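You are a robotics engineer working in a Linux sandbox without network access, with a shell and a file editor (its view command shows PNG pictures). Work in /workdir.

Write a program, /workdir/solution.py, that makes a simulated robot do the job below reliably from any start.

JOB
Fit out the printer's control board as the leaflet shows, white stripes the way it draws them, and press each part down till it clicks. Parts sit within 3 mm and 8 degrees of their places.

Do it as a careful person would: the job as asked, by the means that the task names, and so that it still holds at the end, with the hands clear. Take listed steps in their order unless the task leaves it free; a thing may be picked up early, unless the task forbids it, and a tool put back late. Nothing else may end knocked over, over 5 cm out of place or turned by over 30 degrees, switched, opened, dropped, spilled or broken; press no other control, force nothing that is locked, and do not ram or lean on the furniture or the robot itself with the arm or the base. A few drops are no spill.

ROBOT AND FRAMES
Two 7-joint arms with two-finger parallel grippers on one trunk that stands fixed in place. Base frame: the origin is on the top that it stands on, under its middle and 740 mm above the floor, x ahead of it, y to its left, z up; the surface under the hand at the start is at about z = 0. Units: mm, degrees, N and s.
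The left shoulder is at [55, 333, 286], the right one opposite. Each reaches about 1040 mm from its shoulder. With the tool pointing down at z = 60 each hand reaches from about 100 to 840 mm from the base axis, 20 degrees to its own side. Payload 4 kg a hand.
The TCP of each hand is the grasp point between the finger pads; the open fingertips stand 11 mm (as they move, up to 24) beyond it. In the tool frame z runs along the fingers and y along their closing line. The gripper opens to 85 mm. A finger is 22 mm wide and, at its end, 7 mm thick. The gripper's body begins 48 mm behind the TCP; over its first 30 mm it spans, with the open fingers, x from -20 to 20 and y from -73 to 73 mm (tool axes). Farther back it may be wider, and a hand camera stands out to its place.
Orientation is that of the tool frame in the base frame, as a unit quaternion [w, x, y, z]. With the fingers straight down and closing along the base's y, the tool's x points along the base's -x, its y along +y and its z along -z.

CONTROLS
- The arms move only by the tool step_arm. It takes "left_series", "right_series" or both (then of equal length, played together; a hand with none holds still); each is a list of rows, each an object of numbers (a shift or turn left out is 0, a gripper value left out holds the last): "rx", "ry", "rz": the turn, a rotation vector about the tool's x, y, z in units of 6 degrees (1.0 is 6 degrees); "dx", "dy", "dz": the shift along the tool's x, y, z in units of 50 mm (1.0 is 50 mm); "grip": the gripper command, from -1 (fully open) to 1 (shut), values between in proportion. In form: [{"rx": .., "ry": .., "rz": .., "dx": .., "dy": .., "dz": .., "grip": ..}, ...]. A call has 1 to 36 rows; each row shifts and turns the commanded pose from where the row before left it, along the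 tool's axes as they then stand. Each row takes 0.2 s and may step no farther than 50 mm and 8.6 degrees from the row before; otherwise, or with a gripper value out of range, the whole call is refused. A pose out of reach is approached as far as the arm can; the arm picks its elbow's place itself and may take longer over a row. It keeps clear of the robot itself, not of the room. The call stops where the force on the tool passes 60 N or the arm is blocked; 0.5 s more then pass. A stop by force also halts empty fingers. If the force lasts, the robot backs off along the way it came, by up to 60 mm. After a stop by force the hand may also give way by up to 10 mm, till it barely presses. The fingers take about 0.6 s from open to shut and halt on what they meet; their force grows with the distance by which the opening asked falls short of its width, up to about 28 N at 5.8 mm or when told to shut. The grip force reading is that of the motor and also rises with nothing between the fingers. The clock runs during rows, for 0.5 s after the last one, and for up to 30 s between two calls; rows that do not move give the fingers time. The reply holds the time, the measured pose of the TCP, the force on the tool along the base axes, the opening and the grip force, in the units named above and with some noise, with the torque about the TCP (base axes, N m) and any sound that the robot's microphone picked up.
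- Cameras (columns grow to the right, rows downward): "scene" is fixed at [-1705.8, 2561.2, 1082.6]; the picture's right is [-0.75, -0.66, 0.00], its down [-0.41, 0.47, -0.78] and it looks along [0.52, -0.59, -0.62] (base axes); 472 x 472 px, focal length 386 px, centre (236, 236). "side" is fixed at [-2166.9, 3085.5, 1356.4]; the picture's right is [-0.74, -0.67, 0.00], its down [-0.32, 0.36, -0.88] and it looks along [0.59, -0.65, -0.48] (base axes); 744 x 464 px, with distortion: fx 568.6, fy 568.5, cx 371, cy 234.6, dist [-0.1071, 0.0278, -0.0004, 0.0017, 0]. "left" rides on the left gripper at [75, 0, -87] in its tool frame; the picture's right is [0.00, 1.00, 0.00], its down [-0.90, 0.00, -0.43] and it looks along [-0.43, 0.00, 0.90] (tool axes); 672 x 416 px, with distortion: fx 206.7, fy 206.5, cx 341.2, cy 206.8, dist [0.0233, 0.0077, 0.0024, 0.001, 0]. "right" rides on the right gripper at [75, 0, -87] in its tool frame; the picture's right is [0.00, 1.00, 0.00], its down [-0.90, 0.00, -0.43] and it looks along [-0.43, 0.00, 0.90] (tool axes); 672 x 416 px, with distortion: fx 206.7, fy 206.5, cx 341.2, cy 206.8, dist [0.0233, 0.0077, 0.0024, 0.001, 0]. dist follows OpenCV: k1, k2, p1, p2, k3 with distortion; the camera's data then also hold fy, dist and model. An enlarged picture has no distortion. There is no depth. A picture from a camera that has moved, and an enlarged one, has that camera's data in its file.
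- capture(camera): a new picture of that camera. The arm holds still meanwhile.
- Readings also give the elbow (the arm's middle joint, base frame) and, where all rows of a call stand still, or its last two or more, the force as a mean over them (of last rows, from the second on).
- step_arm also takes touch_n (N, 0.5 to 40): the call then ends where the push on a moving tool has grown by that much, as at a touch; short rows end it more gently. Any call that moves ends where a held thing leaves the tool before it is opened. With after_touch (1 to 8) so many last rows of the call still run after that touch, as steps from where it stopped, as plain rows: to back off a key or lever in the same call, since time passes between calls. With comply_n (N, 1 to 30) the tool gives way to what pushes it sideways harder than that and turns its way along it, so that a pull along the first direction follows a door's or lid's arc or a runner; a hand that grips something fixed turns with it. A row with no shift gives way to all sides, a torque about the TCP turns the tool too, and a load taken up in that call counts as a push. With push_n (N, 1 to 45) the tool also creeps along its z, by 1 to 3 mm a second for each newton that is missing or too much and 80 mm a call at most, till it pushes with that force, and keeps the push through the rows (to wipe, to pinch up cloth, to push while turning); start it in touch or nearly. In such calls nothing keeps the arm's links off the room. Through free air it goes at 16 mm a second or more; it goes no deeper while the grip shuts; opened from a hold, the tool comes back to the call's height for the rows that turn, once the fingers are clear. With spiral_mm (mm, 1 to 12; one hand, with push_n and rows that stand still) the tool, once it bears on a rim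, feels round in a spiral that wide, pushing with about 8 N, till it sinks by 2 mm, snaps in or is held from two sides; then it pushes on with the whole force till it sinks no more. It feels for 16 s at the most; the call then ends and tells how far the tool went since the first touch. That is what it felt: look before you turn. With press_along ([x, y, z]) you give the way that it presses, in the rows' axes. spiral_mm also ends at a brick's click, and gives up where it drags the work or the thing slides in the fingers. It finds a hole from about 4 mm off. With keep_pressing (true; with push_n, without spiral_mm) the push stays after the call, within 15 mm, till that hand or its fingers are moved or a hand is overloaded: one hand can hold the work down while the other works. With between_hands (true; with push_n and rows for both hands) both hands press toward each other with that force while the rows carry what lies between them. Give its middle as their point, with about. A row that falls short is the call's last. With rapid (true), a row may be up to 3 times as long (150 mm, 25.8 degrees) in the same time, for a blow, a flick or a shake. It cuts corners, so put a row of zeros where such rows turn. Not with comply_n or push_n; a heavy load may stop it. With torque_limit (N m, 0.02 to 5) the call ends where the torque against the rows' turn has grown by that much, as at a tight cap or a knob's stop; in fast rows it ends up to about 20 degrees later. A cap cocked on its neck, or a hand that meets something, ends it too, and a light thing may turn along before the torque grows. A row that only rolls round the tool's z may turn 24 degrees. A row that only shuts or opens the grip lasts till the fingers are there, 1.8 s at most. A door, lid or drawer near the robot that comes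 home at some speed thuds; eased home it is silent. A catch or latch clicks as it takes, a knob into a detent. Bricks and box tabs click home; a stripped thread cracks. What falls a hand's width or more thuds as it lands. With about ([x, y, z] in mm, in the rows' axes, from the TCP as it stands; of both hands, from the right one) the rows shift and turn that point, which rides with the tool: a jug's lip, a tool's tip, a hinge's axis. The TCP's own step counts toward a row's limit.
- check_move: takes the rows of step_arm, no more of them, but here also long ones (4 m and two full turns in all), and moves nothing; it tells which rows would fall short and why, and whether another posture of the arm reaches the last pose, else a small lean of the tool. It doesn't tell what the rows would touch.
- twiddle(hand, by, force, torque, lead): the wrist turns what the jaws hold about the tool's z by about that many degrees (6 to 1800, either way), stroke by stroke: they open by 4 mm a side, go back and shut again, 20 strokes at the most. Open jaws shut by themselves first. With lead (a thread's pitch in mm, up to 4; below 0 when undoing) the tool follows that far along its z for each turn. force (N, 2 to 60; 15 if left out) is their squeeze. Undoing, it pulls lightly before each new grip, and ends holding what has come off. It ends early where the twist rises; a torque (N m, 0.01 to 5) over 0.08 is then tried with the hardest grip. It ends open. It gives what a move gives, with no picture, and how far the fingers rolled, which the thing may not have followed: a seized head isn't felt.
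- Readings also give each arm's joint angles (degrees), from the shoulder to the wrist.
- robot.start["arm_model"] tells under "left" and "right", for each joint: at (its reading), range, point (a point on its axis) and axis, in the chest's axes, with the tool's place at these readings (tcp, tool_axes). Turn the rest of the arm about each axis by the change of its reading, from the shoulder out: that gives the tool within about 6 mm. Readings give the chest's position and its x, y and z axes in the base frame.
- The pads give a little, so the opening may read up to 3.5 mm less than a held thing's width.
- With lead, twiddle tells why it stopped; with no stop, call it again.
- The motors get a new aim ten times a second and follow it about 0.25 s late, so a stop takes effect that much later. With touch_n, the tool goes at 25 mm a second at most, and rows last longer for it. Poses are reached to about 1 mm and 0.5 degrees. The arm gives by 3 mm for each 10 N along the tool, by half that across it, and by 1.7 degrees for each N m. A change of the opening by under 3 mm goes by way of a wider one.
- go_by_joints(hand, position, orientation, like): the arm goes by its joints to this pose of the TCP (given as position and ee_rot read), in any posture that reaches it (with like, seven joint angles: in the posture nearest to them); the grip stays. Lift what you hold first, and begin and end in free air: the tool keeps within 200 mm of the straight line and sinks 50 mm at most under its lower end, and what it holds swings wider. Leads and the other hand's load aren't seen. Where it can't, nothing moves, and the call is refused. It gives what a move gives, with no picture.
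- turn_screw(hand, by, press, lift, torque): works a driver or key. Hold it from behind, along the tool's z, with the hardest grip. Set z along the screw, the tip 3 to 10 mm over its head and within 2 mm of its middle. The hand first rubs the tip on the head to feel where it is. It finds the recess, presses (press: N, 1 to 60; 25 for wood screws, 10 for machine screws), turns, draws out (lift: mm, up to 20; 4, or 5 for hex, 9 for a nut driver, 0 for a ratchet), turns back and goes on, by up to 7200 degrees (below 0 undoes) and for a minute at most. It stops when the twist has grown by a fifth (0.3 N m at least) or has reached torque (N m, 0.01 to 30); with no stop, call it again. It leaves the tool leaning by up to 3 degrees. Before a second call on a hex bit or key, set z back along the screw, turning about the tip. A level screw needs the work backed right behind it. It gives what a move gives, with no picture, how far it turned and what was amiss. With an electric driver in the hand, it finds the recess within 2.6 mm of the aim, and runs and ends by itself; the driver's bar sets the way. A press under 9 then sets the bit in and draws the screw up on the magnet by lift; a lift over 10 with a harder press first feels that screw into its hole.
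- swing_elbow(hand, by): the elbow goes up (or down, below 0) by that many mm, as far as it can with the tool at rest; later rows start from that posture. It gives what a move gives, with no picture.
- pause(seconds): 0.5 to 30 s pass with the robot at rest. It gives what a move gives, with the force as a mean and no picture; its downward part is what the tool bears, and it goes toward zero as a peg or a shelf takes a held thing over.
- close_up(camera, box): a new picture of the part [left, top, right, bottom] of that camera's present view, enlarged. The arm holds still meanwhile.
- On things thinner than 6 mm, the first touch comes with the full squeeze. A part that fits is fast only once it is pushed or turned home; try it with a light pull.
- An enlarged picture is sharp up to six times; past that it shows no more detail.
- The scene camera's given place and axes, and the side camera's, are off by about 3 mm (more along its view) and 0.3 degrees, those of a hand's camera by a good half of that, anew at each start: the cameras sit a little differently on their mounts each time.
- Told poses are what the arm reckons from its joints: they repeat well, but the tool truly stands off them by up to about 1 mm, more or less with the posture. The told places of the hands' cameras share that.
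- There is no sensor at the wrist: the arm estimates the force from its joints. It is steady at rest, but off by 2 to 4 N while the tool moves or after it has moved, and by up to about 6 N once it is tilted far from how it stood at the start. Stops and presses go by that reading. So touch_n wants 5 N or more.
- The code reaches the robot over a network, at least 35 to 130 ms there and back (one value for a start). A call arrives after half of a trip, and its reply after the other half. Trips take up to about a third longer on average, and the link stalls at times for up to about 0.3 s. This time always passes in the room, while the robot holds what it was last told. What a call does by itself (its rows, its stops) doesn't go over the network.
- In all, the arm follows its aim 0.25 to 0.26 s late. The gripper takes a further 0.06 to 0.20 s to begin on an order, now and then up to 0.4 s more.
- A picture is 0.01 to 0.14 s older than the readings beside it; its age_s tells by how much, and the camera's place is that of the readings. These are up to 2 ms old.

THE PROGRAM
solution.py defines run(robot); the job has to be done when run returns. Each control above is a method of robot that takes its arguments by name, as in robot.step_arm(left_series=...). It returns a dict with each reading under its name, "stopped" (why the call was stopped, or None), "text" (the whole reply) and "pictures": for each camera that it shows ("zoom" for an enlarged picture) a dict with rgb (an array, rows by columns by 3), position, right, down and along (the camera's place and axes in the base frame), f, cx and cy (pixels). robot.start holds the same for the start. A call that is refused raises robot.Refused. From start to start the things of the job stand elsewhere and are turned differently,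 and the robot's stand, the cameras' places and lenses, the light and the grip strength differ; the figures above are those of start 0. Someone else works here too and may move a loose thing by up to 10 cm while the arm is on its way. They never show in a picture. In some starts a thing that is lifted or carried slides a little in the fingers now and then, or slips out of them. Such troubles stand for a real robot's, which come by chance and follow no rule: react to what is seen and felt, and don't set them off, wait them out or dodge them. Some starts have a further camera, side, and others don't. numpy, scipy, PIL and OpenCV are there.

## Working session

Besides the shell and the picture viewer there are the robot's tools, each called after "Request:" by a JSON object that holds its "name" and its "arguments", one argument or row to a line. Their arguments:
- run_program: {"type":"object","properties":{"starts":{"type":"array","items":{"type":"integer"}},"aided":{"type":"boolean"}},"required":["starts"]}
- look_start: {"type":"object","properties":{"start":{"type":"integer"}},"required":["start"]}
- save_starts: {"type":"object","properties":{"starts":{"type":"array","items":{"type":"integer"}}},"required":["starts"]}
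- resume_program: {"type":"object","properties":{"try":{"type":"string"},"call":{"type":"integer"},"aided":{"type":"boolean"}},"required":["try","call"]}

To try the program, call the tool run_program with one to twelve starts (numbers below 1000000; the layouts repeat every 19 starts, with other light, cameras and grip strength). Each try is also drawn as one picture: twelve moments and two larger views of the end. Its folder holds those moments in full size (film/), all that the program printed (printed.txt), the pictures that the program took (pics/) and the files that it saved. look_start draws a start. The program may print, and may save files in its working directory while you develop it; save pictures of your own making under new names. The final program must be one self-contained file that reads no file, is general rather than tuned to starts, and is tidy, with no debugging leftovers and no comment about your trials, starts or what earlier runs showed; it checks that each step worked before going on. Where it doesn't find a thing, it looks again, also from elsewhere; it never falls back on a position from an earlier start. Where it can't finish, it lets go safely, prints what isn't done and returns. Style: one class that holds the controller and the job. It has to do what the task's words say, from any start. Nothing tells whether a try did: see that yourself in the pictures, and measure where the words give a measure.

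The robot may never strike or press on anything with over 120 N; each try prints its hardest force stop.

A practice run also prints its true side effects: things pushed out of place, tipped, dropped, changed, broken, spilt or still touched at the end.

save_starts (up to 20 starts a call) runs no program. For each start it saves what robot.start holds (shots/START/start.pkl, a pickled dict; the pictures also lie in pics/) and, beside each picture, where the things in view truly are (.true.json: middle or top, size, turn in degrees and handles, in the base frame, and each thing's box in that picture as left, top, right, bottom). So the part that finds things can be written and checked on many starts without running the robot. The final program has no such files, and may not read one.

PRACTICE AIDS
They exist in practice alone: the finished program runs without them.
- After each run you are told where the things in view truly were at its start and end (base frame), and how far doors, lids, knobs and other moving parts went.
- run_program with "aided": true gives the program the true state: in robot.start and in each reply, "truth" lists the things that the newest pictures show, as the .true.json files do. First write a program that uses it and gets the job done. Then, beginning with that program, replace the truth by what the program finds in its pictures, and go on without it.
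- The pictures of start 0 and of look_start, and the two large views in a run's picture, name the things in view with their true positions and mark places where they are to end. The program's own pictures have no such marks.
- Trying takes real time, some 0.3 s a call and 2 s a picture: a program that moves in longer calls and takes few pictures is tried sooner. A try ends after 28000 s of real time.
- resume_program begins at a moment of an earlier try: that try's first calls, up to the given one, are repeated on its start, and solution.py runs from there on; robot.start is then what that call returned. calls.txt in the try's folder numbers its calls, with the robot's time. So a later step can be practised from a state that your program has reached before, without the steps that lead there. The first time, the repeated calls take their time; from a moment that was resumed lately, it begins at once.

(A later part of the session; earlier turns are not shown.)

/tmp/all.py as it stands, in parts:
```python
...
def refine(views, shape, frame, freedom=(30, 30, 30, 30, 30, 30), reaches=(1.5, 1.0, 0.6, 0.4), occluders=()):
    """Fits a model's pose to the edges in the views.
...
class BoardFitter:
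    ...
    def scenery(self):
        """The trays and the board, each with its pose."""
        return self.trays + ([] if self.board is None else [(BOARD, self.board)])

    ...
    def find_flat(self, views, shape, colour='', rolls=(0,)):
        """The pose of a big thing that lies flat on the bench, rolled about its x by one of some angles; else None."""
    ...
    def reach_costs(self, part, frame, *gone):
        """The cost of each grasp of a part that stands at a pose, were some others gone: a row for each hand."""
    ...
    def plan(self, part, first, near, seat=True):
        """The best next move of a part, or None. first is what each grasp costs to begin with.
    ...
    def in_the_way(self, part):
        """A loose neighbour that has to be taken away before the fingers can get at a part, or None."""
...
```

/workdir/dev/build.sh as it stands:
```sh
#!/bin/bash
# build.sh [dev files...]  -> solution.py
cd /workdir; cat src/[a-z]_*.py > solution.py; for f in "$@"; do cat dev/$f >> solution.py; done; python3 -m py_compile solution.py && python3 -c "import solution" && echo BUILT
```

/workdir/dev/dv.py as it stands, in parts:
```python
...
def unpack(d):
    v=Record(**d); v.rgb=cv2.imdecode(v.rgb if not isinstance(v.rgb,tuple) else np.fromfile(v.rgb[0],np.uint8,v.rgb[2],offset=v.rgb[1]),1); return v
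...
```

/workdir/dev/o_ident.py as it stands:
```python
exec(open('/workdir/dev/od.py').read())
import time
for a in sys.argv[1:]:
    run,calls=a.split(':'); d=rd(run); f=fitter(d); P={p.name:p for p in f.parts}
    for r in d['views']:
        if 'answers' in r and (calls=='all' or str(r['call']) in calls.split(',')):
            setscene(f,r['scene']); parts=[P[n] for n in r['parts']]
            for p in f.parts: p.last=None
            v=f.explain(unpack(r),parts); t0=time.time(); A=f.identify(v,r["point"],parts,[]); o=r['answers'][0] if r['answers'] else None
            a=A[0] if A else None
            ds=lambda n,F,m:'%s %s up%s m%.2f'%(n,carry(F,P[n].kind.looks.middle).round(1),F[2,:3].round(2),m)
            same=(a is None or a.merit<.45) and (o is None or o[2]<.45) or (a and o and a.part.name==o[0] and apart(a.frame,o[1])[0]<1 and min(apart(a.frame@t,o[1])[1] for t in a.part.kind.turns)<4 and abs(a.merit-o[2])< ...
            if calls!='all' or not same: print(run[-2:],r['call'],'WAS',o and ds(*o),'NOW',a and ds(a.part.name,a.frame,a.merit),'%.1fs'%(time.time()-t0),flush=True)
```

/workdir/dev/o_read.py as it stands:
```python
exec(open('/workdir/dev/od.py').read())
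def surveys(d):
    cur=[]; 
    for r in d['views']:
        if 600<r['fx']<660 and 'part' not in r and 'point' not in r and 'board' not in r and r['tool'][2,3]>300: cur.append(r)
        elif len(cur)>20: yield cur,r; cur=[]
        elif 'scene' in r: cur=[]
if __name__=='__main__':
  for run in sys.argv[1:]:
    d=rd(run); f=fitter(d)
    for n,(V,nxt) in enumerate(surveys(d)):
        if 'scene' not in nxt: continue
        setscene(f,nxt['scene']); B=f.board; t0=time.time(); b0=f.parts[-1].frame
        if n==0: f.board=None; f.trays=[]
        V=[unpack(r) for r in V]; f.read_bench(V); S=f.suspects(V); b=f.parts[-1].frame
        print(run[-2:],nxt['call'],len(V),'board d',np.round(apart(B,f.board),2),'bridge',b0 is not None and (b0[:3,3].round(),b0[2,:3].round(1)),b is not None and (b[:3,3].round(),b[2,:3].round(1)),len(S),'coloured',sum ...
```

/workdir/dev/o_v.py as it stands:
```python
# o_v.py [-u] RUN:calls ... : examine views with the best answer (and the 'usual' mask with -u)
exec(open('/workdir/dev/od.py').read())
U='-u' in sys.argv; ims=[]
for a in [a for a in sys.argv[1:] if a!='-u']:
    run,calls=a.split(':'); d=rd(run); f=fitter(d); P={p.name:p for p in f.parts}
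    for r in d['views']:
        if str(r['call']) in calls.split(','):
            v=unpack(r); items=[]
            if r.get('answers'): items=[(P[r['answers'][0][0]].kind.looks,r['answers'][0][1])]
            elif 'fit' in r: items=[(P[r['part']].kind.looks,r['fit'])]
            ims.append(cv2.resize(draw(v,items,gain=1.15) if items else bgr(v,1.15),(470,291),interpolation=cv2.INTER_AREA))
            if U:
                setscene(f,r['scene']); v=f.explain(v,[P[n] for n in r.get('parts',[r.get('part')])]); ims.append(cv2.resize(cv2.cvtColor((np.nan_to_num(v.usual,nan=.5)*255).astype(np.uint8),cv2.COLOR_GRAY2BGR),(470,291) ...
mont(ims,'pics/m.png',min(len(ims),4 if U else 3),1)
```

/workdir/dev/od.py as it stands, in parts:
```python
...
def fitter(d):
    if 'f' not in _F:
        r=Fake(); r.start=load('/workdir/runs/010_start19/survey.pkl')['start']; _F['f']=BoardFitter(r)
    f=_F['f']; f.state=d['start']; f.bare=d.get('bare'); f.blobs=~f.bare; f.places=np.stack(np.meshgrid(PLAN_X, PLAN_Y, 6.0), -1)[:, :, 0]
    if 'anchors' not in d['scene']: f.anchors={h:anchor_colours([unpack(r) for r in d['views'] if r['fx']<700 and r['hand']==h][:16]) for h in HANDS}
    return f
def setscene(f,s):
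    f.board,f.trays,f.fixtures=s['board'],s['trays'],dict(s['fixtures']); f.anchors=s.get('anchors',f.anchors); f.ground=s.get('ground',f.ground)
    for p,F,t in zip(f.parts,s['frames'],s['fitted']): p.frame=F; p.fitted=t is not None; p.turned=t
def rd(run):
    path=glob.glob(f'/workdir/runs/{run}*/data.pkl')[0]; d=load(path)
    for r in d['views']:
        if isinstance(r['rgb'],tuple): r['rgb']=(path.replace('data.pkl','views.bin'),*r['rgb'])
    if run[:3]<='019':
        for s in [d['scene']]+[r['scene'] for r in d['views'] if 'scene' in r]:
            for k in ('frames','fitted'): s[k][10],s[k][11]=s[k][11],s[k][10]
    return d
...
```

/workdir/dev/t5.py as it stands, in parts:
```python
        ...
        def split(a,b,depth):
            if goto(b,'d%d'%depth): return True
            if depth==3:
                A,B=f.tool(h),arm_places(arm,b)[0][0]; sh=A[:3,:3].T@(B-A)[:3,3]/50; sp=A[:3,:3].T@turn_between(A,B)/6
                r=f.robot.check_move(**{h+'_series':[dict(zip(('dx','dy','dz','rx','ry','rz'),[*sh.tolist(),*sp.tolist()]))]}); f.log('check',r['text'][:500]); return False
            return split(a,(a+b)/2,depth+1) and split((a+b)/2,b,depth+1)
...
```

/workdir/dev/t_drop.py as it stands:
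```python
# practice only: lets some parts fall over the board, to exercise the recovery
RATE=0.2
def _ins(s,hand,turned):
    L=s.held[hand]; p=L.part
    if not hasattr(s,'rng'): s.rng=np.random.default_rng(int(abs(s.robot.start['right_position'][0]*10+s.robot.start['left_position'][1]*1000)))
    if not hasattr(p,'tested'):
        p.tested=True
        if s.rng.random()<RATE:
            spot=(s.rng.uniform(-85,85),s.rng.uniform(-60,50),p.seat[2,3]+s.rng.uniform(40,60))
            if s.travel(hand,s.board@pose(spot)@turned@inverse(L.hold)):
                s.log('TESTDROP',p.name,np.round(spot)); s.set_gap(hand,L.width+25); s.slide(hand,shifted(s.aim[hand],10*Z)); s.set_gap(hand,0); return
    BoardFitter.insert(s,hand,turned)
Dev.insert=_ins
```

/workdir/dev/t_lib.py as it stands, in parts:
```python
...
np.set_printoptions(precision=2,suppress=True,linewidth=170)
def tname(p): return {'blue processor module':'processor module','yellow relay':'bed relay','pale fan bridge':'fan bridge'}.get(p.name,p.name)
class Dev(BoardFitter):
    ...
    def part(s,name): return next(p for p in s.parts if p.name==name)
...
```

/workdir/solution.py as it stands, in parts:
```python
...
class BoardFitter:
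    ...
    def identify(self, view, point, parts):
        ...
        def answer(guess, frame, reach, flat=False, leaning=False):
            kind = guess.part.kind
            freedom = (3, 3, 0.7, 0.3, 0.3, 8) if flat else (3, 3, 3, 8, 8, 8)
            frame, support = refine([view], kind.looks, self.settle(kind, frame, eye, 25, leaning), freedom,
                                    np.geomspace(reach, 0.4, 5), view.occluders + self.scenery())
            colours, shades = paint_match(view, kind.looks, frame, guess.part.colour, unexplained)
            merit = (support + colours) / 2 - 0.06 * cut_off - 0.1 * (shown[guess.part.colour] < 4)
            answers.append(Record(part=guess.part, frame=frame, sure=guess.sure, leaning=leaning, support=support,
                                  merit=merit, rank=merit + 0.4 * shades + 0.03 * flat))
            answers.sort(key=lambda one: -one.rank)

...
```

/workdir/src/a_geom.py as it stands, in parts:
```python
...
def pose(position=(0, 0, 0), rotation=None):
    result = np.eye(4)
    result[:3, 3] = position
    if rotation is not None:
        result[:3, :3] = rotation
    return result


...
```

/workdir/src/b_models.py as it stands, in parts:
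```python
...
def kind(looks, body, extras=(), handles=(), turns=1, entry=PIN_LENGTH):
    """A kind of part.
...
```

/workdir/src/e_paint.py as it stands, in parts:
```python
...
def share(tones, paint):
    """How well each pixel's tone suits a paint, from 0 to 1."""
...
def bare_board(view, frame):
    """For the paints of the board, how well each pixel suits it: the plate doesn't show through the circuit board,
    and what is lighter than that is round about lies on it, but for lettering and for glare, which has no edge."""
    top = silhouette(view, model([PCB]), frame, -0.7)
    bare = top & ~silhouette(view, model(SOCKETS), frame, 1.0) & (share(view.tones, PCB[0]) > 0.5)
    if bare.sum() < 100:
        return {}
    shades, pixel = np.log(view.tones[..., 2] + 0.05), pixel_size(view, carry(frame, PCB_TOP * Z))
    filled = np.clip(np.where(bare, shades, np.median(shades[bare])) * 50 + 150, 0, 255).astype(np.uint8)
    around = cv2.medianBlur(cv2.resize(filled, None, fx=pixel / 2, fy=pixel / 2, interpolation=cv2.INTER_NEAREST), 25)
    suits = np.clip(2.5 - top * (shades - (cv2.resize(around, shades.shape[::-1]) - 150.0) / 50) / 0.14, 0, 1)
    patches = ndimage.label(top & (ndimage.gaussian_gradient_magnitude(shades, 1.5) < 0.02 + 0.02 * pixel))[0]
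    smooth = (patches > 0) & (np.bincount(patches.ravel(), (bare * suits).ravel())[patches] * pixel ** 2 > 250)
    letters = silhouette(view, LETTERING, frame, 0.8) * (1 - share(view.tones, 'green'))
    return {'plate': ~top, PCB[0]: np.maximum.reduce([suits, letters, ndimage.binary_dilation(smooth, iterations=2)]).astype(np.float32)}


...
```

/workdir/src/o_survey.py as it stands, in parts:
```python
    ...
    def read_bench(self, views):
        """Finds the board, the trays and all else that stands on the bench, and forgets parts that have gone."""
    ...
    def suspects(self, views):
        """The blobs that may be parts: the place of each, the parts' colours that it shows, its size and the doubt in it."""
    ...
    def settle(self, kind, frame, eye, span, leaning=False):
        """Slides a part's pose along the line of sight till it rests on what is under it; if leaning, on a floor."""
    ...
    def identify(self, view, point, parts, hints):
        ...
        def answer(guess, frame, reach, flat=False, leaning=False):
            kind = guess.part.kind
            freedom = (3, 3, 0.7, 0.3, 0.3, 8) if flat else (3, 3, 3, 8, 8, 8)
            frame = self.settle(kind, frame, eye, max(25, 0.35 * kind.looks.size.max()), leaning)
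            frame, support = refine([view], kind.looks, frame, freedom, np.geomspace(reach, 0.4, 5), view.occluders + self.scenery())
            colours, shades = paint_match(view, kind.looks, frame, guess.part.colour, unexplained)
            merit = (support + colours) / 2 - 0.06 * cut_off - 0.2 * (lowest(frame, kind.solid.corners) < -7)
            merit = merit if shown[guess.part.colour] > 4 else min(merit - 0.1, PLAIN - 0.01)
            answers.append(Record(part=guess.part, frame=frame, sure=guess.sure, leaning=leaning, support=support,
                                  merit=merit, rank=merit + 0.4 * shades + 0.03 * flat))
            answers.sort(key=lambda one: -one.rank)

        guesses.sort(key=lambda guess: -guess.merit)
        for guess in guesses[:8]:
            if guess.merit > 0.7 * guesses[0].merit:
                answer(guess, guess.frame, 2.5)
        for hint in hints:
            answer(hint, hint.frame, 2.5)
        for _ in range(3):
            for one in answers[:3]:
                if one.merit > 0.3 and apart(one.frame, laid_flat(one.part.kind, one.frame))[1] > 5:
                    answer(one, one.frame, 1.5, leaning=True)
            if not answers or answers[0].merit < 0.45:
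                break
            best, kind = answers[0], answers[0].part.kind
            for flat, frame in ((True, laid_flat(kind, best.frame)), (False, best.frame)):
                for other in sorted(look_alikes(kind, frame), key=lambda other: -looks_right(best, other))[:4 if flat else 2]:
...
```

```bash
cd /workdir; cat > dev/rep.py <<'E'
def rep(p,*pairs):
    s=open(p).read()
    for a,b in pairs:
        assert s.count(a)==1,(p,a,s.count(a))
        s=s.replace(a,b)
    open(p,'w').write(s)
E
python3 - <<'E'
exec(open('/workdir/dev/rep.py').read())
rep('src/o_survey.py',('''            kind = guess.part.kind
            freedom = (3, 3, 0.7, 0.3, 0.3, 8) if flat else (3, 3, 3, 8, 8, 8)
            frame = self.settle(kind, frame, eye, max(25, 0.35 * kind.looks.size.max()), leaning)
            frame, support = refine([view], kind.looks, frame, freedom, np.geomspace(reach, 0.4, 5), view.occluders + self.scenery())
''','''            kind, scale = guess.part.kind, max(1, guess.part.kind.looks.size.max() / 55)
            freedom = (3, 3, 0.7, 0.3, 0.3, 8) if flat else (3, 3, 3, 8, 8, 8)
            frame, support = refine([view], kind.looks, self.settle(kind, frame, eye, 25 * scale, leaning), freedom,
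                                    np.geomspace(reach * scale, 0.4, 5), view.occluders + self.scenery())
'''))
E
python3 dev/o_ident.py 025_start99:803,814,824,831,842,844,850,852,854,856,858,908,910,915,924,928,930,974,976,981,983,985,987,993,1015 | sed 's/pale fan bridge//g; s/WAS.*NOW//'
cat > dev/o_spots.py <<'E'
exec(open('/workdir/dev/o_read.py').read().split("if __name__")[0])
run=sys.argv[1]; d=rd(run); f=fitter(d); V,nxt=next(surveys(d)); setscene(f,nxt['scene']); f.board=None; f.trays=[]
V=[unpack(r) for r in V]; f.read_bench(V); S=f.suspects(V); T=TRUTHS[int(run.split('start')[1])%19][2]
for s in sorted(S,key=lambda s:-s.point[1]):
    n=[p.name for p in f.parts if np.linalg.norm(np.array(T[tname(p)]['centre'])[:2]-s.point[:2])<15]
    print(s.point[:2],'%.1f'%s.doubt,'big'*int(s.big),*sorted(s.colours),'<<',*n)
E
python3 dev/o_spots.py 025_start95
```

```text
99 803   [ 445.9 -369.    58.6] up[-0.46 -0.09  0.88] m0.44 0.5s
99 814   [ 447.9 -721.6   51.3] up[ 0.44 -0.15 -0.88] m0.54 1.1s
99 824   [ 432.8 -718.7   23.5] up[0. 0. 1.] m0.51 1.1s
99 831   [338.1 214.1  36.2] up[ 0.05  0.02 -1.  ] m0.60 1.4s
99 842   [335.5 226.2  28. ] up[-0.  0. -1.] m0.80 1.9s
99 844   [336.7 228.6  27.8] up[ 0.  0. -1.] m0.82 0.9s
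99 850   [337.4 228.2  28. ] up[ 0. -0. -1.] m0.86 0.9s
99 852   [335.9 226.3  28.1] up[ 0. -0. -1.] m0.66 0.8s
99 854   [335.5 225.7  28.2] up[ 0. -0. -1.] m0.65 1.5s
99 856   [337.3 228.4  27.9] up[ 0. -0. -1.] m0.80 0.9s
99 858   [335.7 229.6  26.2] up[-0.05 -0.02 -1.  ] m0.81 1.2s
99 908   [334.6 225.6  25.6] up[-0.04  0.   -1.  ] m0.80 0.8s
99 910   [333.3 228.9  29.1] up[ 0.03 -0.04 -1.  ] m0.83 1.0s
99 915   [337.6 232.2  27.6] up[-0. -0. -1.] m0.83 1.0s
99 924   [335.  226.8  27.4] up[-0.  0. -1.] m0.91 0.9s
99 928   [336.  232.   26.4] up[ 0.03  0.02 -1.  ] m0.83 1.4s
99 930   [334.9 232.2  27.4] up[-0.  0. -1.] m0.81 1.2s
99 974   [336.1 225.5  27.7] up[-0.  0. -1.] m0.72 0.7s
99 976   [333.3 229.6  28.8] up[-0.03  0.03 -1.  ] m0.77 1.1s
99 981   [337.9 232.7  27.5] up[-0. -0. -1.] m0.81 1.1s
99 983   [336.3 233.4  27.4] up[-0.01 -0.   -1.  ] m0.84 1.5s
99 985   [352.5 236.8  -6. ] up[ 0.85 -0.23  0.48] m0.35 0.4s
99 987   [336.4 226.8  27. ] up[-0.05  0.01 -1.  ] m0.87 1.1s
99 993   [ 538.9 -719.    36.6] up[-0.17  0.41 -0.9 ] m0.61 1.3s
99 1015   [335.5 225.9  27.4] up[ 0. -0. -1.] m0.87 0.7s
[424. 872.] 0.0  green pale << green motor driver
[336. 848.] 0.0  grey orange red << orange heat sink
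[244. 830.] 0.0  red << red heat sink
[358. 782.] 0.9  <<
[288. 780.] 0.8  <<
[312. 780.] 0.8  <<
[336. 780.] 0.8  <<
[422. 780.] 0.8  <<
[380. 780.] 1.0  <<
[468. 780.] 1.0  <<
[254. 768.] 0.4  pale <<
[506. 708.] 0.0  purple << purple heat sink
[212. 658.] 0.0  grey orange pale << orange motor driver
[402. 650.] 0.0  grey red << red motor driver
[174. 596.] 0.0  green << green heat sink
[492. 372.] 0.0  pale purple << purple motor driver
[468. 316.] 0.0  blue grey pale << blue fuse
[428. 312.] 0.0  green pale << green terminal plug
[326. 312.] 0.6  blue <<
[346. 302.] 0.0  blue grey pale << blue processor module
[366. 292.] 0.0  blue grey pale <<
[646. 226.] 0.0  <<
[602. 226.] 1.0  grey <<
[624. 224.] 0.0  <<
[296. 176.] 0.0  orange red << red fuse
[354. 166.] 0.0  grey pale << grey terminal plug
[164. 104.] 0.0  yellow << yellow relay
[532.  42.] 0.0  grey pale <<
[386.  42.] 0.0 big grey pale yellow <<
[434.  40.] 0.9  grey pale <<
[388.  20.] 0.0 big yellow <<
[436.  18.] 0.0  grey <<
[532.   4.] 0.0  <<
[386.  -2.] 0.0 big yellow <<
[434.  -4.] 1.1  <<
[364.  -6.] 0.2 big blue grey pale <<
[530. -18.] 0.5  <<
[386. -26.] 0.3 big grey yellow <<
[362. -28.] 0.0 big blue <<
[364. -50.] 0.0 big blue <<
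[388. -54.] 0.6 big grey yellow <<
[362. -72.] 0.6 big blue <<
[412. -88.] 0.0 big grey pale red <<
[364. -94.] 0.8 big blue <<
[390. -96.] 0.7 big red yellow <<
[ 410. -110.] 0.0 big red <<
[ 366. -116.] 0.8 big blue <<
[ 390. -120.] 0.3 big grey red yellow <<
[ 412. -132.] 0.0 big red <<
[ 390. -144.] 1.0 big yellow <<
[ 366. -150.] 0.8 big blue <<
[ 410. -154.] 0.2 big red <<
[ 394. -170.] 0.8 big grey yellow <<
[ 368. -172.] 1.1 big blue <<
[ 412. -184.] 0.6 big red <<
[ 372. -194.] 1.0 big blue <<
[ 394. -198.] 0.6 big yellow <<
[ 374. -216.] 0.9 big blue <<
[ 418. -222.] 0.7 big red <<
[ 384. -236.] 0.8 big blue yellow <<
[ 528. -248.] 0.0  grey pale <<
[ 506. -252.] 0.8  <<
[ 418. -260.] 0.5 big red <<
[ 376. -260.] 0.6 big blue yellow <<
[ 434. -280.] 0.0  grey <<
[ 378. -282.] 0.6 big blue yellow <<
[ 410. -282.] 0.6 big red <<
[ 466. -296.] 1.0  grey pale <<
[ 528. -298.] 0.0  <<
[ 406. -304.] 0.7 big red <<
[ 362. -306.] 0.7 big blue <<
[ 530. -320.] 0.0  <<
[ 380. -320.] 0.8 big yellow <<
[ 404. -326.] 0.3 big red <<
[ 356. -328.] 0.8 big blue <<
[ 528. -342.] 0.0  <<
[ 382. -344.] 0.8 big yellow <<
[ 352. -350.] 0.9 big blue <<
[ 404. -352.] 0.7 big red <<
[ 384. -366.] 0.6 big grey pale yellow <<
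[ 354. -374.] 1.0 big blue <<
[ 408. -382.] 0.6 big red <<
[ 356. -396.] 0.8 big blue <<
[ 384. -398.] 0.7 big yellow <<
[ 410. -406.] 0.4 big red <<
[ 386. -420.] 0.7 big yellow <<
[ 358. -422.] 1.0 big blue <<
[ 414. -428.] 0.7 big red <<
[ 360. -444.] 0.8 big blue <<
[ 412. -450.] 0.0 big red <<
[ 386. -458.] 0.1 big yellow <<
[ 410. -472.] 0.0 big red <<
[ 388. -480.] 0.0 big grey yellow <<
[ 362. -484.] 0.9 big blue <<
[ 412. -494.] 0.2 big pale red <<
[ 386. -502.] 0.0 big grey pale yellow <<
[ 364. -506.] 0.8 big blue <<
[ 364. -530.] 0.1 big blue <<
[ 362. -552.] 0.0 big blue <<
[ 364. -574.] 0.0 big blue pale <<
[ 630. -704.] 0.2  <<
[ 652. -706.] 0.5  <<
[ 684. -744.] 0.0 big <<
[ 708. -744.] 0.0 big <<
```

```bash
cd /workdir; cat > dev/o_way.py <<'E'
exec(open('/workdir/dev/od.py').read())
run,call,name=sys.argv[1:4]; d=rd(run); f=fitter(d); P={p.name:p for p in f.parts}
r=[r for r in d['views'] if r['call']<=int(call) and 'scene' in r][-1]; setscene(f,r['scene']); p=P[name]; f.working='left'
p.frame=f.settle(p.kind,r['answers'][0][1],r['pose'][:3,3],5); p.stuck=1
for q in f.parts:
    if q.turned is None: q.turned=pose()
print(p.frame[:3,3],np.isfinite(f.reach_costs(p,p.frame)).sum())
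o=f.in_the_way(p); print(o and o.name)
if o:
    m=f.plan(o,f.reach_costs(o,o.frame),o.frame[:3,3]); print(m.hand,m.cost,m.stage is not None and m.stage[:3,3],o.frame[:3,3]); o.frame=m.stage
    m=f.plan(p,f.reach_costs(p,p.frame),p.frame[:3,3]); print(m and (m.hand,m.cost))
E
python3 dev/o_way.py 025_start104 317 "green heat sink"
```

```text
[ 516.51 -174.86   13.07] 0
yellow relay
left 6.226734082553387 [ 224. -108.    6.] [ 497.88 -186.31    6.16]
('left', np.float64(24.439649400611394))
```

```bash
cd /workdir
(timeout 560 python3 dev/o_ident.py 025_start104:all 025_start107:all 025_start108:all > /tmp/a.txt 2>&1 &) ; timeout 560 python3 dev/o_ident.py 025_start110:all 025_start112:all 025_start96:all > /tmp/b.txt 2>&1; sleep 15; cat /tmp/a.txt /tmp/b.txt | sed 's/motor //g; s/terminal //g; s/ module//g' | cut -c1-170
```

```text
07 164 WAS purple driver [461.6 160.4  29.7] up[ 0.06 -0.01 -1.  ] m0.80 NOW purple driver [462.1 159.5  27.7] up[ 0. -0. -1.] m0.78 2.4s
07 175 WAS purple driver [464.9 171.3  27.9] up[ 0. -0. -1.] m0.82 NOW purple driver [464.9 171.3  27.8] up[-0.  0. -1.] m0.71 2.4s
07 193 WAS purple driver [459.8 172.9  27.9] up[ 0. -0. -1.] m0.71 NOW purple driver [459.7 172.9  27.8] up[ 0. -0. -1.] m0.92 2.3s
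07 845 WAS pale fan bridge [452.  118.3  51.2] up[-0.05  0.27  0.96] m0.87 NOW pale fan bridge [478.8 105.6  64. ] up[-0.16 -0.96  0.25] m0.30 0.5s
96 549 WAS blue processor [467.7  57.6  28.8] up[-0.01 -0.01 -1.  ] m0.40 NOW blue processor [467.7  57.6  29. ] up[ 0.  0. -1.] m0.63 2.1s
96 551 WAS blue processor [467.9  57.6  28.9] up[-0.  0. -1.] m0.54 NOW blue processor [468.   57.6  29.1] up[-0.  0. -1.] m0.64 3.5s
96 557 WAS blue processor [471.9  51.3  43.3] up[-0.09 -0.58 -0.81] m0.06 NOW blue processor [467.3  56.4  28.4] up[ 0.  0. -1.] m0.51 2.4s
96 640 WAS blue processor [466.3  63.3  25.5] up[ 0.22 -0.54 -0.81] m0.14 NOW blue processor [465.3  56.8  29. ] up[ 0.08  0.05 -1.  ] m0.50 2.5s
```

```bash
cd /workdir; python3 - <<'E'
exec(open('/workdir/dev/rep.py').read())
rep('src/o_survey.py',("self.settle(kind, frame, eye, 25 * scale, leaning), freedom,","self.settle(kind, frame, eye, 25, leaning), freedom,"),
('''                answer(guess, guess.frame, 2.5)
''','''                answer(guess, guess.frame, 2.5)
                if guess.part.kind_name == 'fan bridge':
                    answer(guess, self.settle(guess.part.kind, guess.frame, eye, 75, True), 2.5, leaning=True)
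'''))
E
python3 dev/o_ident.py 025_start107:845 025_start99:803,814,824,831,842,844,850,852,854,856,858,908,910,915,924,928,930,974,976,981,983,985,987,993,1015 | sed 's/pale fan bridge//g; s/WAS.*NOW//'
```

```text
07 845   [483.3 111.1  51.9] up[-0.16 -0.96  0.24] m0.33 0.9s
99 803   [ 445.9 -369.1   58.5] up[-0.46 -0.09  0.89] m0.44 0.5s
99 814   [ 447.9 -721.7   51.3] up[ 0.44 -0.15 -0.88] m0.55 0.7s
99 824   [ 432.8 -718.6   23.6] up[ 0. -0.  1.] m0.51 1.0s
99 831   [335.1 226.7  25.5] up[-0.03 -0.01 -1.  ] m0.89 1.1s
99 842   [335.4 226.2  27.9] up[-0.  0. -1.] m0.80 1.1s
99 844   [337.4 228.9  26.3] up[-0.07  0.04 -1.  ] m0.87 0.8s
99 850   [337.4 228.2  28. ] up[ 0. -0. -1.] m0.86 0.8s
99 852   [336.2 225.   30.6] up[-0.  0. -1.] m0.70 0.9s
99 854   [335.6 225.8  28.2] up[-0.  0. -1.] m0.66 0.9s
99 856   [337.5 228.5  26.7] up[-0.03  0.02 -1.  ] m0.83 0.9s
99 858   [335.9 229.6  25.6] up[-0.06 -0.02 -1.  ] m0.80 0.9s
99 908   [334.6 225.6  25.7] up[-0.04  0.   -1.  ] m0.80 0.9s
99 910   [333.3 228.9  29.1] up[ 0.03 -0.04 -1.  ] m0.83 1.1s
99 915   [337.6 232.2  27.7] up[-0. -0. -1.] m0.83 0.9s
99 924   [335.  226.8  27.4] up[-0.  0. -1.] m0.91 0.8s
99 928   [336.  232.8  26.9] up[ 0.02  0.01 -1.  ] m0.82 0.9s
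99 930   [335.  232.4  27.5] up[-0.  0. -1.] m0.80 0.9s
99 974   [336.1 225.5  27.9] up[-0.  0. -1.] m0.73 0.9s
99 976   [333.3 229.6  28.8] up[-0.03  0.03 -1.  ] m0.77 1.2s
99 981   [337.9 232.7  27.6] up[-0. -0. -1.] m0.81 1.2s
99 983   [336.2 232.6  26.7] up[-0.02 -0.   -1.  ] m0.85 1.3s
99 985   [352.5 236.8  -6. ] up[ 0.85 -0.23  0.48] m0.35 0.6s
99 987   [336.4 226.8  27. ] up[-0.05  0.01 -1.  ] m0.87 1.5s
99 993   [ 484.9 -700.    69.1] up[-0.65 -0.36 -0.67] m0.46 0.7s
99 1015   [335.5 225.9  27.5] up[ 0. -0. -1.] m0.87 0.9s
```

```bash
cd /workdir; grep -n "^8[3-6][0-9]|" runs/025_start107/log.txt | cut -c1-170 | head -20; python3 dev/o_v.py -u 025_start107:845
```

```text
473:830|1552|2198 sight d[-0.5  1.9  0.1] [-0.  -0.  -0.1] f0.99 c0.98
474:832|1554|2200 sight d[ 0.   0.  -0.2] [ 0. -0.  0.] f0.98 c0.99
475:833|1556|2201 slide True z54.3 err[-0.5 -0.3 -0.7] F[-0. -1. -1.] 
476:834|1558|2202 set_gap gap 43.9 force 39 F[ 0.5 -0.2 -1.2]
477:837|1560|2205 hold True [0.  0.1 0.1] [0. 0. 0.] f1.00  
478:837|1560|2205 plan pale fan bridge left w44 lean0 c2.0 cost 2.2 SEAT
479:839|1566|2209 TESTDROP pale fan bridge [20. -4. 63.]
480:842|1570|2211 set_gap gap 0.0 force 31 F[ 0.  -1.8 -0.4]
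481:845|1573|2215 identify left [458. 116.  30.] pale fan bridge c[452.  118.3  51.2] up[-0.05  0.27  0.96] yaw-97 m 0.87 s 0.93 | other None | alt 0.71
482:845|1573|2215 plan pale fan bridge left w44 lean-15 c1.9 cost 2.5 SEAT
483:848|1580|2220 sight d[-0.3 -0.1 -0.8] [-0.6 -0.  -0.1] f0.83 c0.95
484:850|1582|2221 sight d[ 0.  -0.3  0.3] [ 0.1 -0.4  0. ] f0.77 c0.47
485:851|1584|2222 slide True z78.9 err[-0.1  0.   0.2] F[ 1. -1. -0.] 
486:852|1586|2224 set_gap gap 43.9 force 38 F[ 0.5 -1.2 -0.9]
487:855|1588|2230 hold True [-0.1  0.   0.1] [-0.   0.1 -0.1] f0.74  
488:855|1588|2230 plan pale fan bridge left w44 lean-15 c1.9 cost 2.1 SEAT
489:857|1593|2235 board True [-0.4  0.2  0.3] yaw 0.21 z0.7 s0.77
490:858|1593|2240 hold True [-0.1  0.   0.1] [-0.  0. -0.] f0.80  
491:860|1600|2250 hold True [-0.   0.   0.1] [ 0.  0. -0.] f0.76  
492:861|1600|2255 board True [ 0.1  0.2 -0.1] yaw 0.06 z0.6 s0.78
```

View /workdir/pics/m.png

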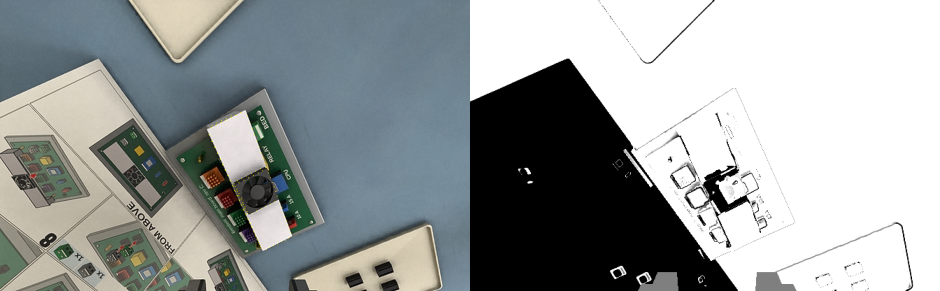

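```bash
cd /workdir; python3 - <<'E'
exec(open('/workdir/dev/rep.py').read())
rep('src/e_paint.py',('''    smooth = (patches > 0) & (np.bincount(patches.ravel(), (bare * suits).ravel())[patches] * pixel ** 2 > 250)
''','''    green = np.bincount(patches.ravel(), (bare * suits * share(view.tones, 'lacquer')).ravel())
    smooth = (patches > 0) & (green[patches] * pixel ** 2 > 200)
'''))
E
python3 dev/o_ident.py 025_start107:845 025_start96:549,551,557,640,692;  python3 dev/o_v.py -u 025_start107:845 025_start96:549,557,640
```

```text
07 845 WAS pale fan bridge [452.  118.3  51.2] up[-0.05  0.27  0.96] m0.87 NOW pale fan bridge [451.3 117.9  52. ] up[ 0.05 -0.23  0.97] m0.87 1.9s
96 549 WAS blue processor module [467.7  57.6  28.8] up[-0.01 -0.01 -1.  ] m0.40 NOW blue processor module [467.7  57.6  29. ] up[ 0.  0. -1.] m0.63 2.4s
96 551 WAS blue processor module [467.9  57.6  28.9] up[-0.  0. -1.] m0.54 NOW blue processor module [468.   57.6  29.1] up[-0.  0. -1.] m0.64 4.5s
96 557 WAS blue processor module [471.9  51.3  43.3] up[-0.09 -0.58 -0.81] m0.06 NOW blue processor module [467.3  56.4  28.4] up[ 0.  0. -1.] m0.51 2.5s
96 640 WAS blue processor module [466.3  63.3  25.5] up[ 0.22 -0.54 -0.81] m0.14 NOW blue processor module [465.3  56.8  29. ] up[ 0.08  0.05 -1.  ] m0.50 3.0s
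96 692 WAS blue processor module [468.5  56.4  30.2] up[-0.  0. -1.] m0.66 NOW blue processor module [468.5  56.4  30.2] up[-0.  0. -1.] m0.66 2.8s
```

View /workdir/pics/m.png

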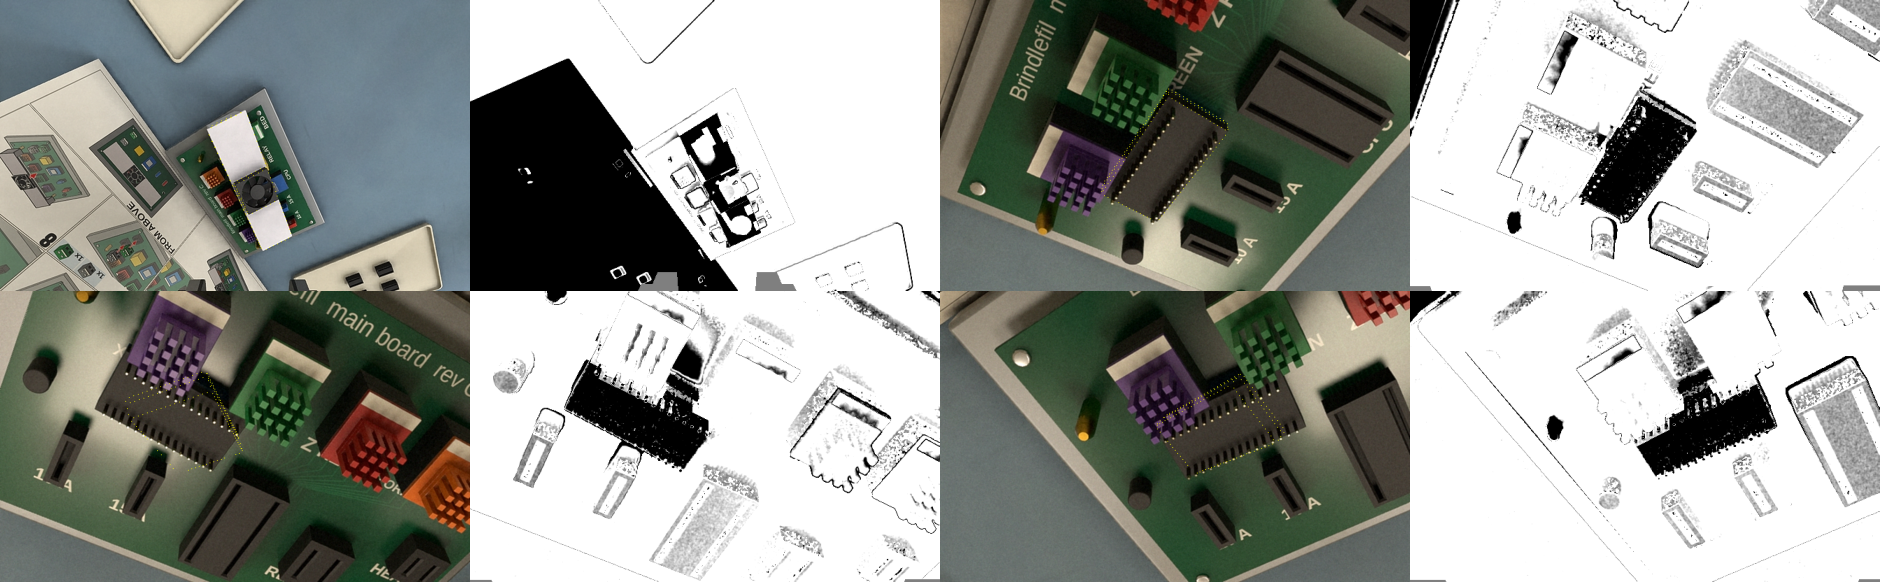

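```bash
cd /workdir; sed -i 's/^RATE=0.2/RATE=0.15/' dev/t_drop.py; dev/build.sh t_lib.py t4.py t_drop.py; python3 -m pyflakes solution.py 2>/dev/null | head
```

```text
BUILT
```

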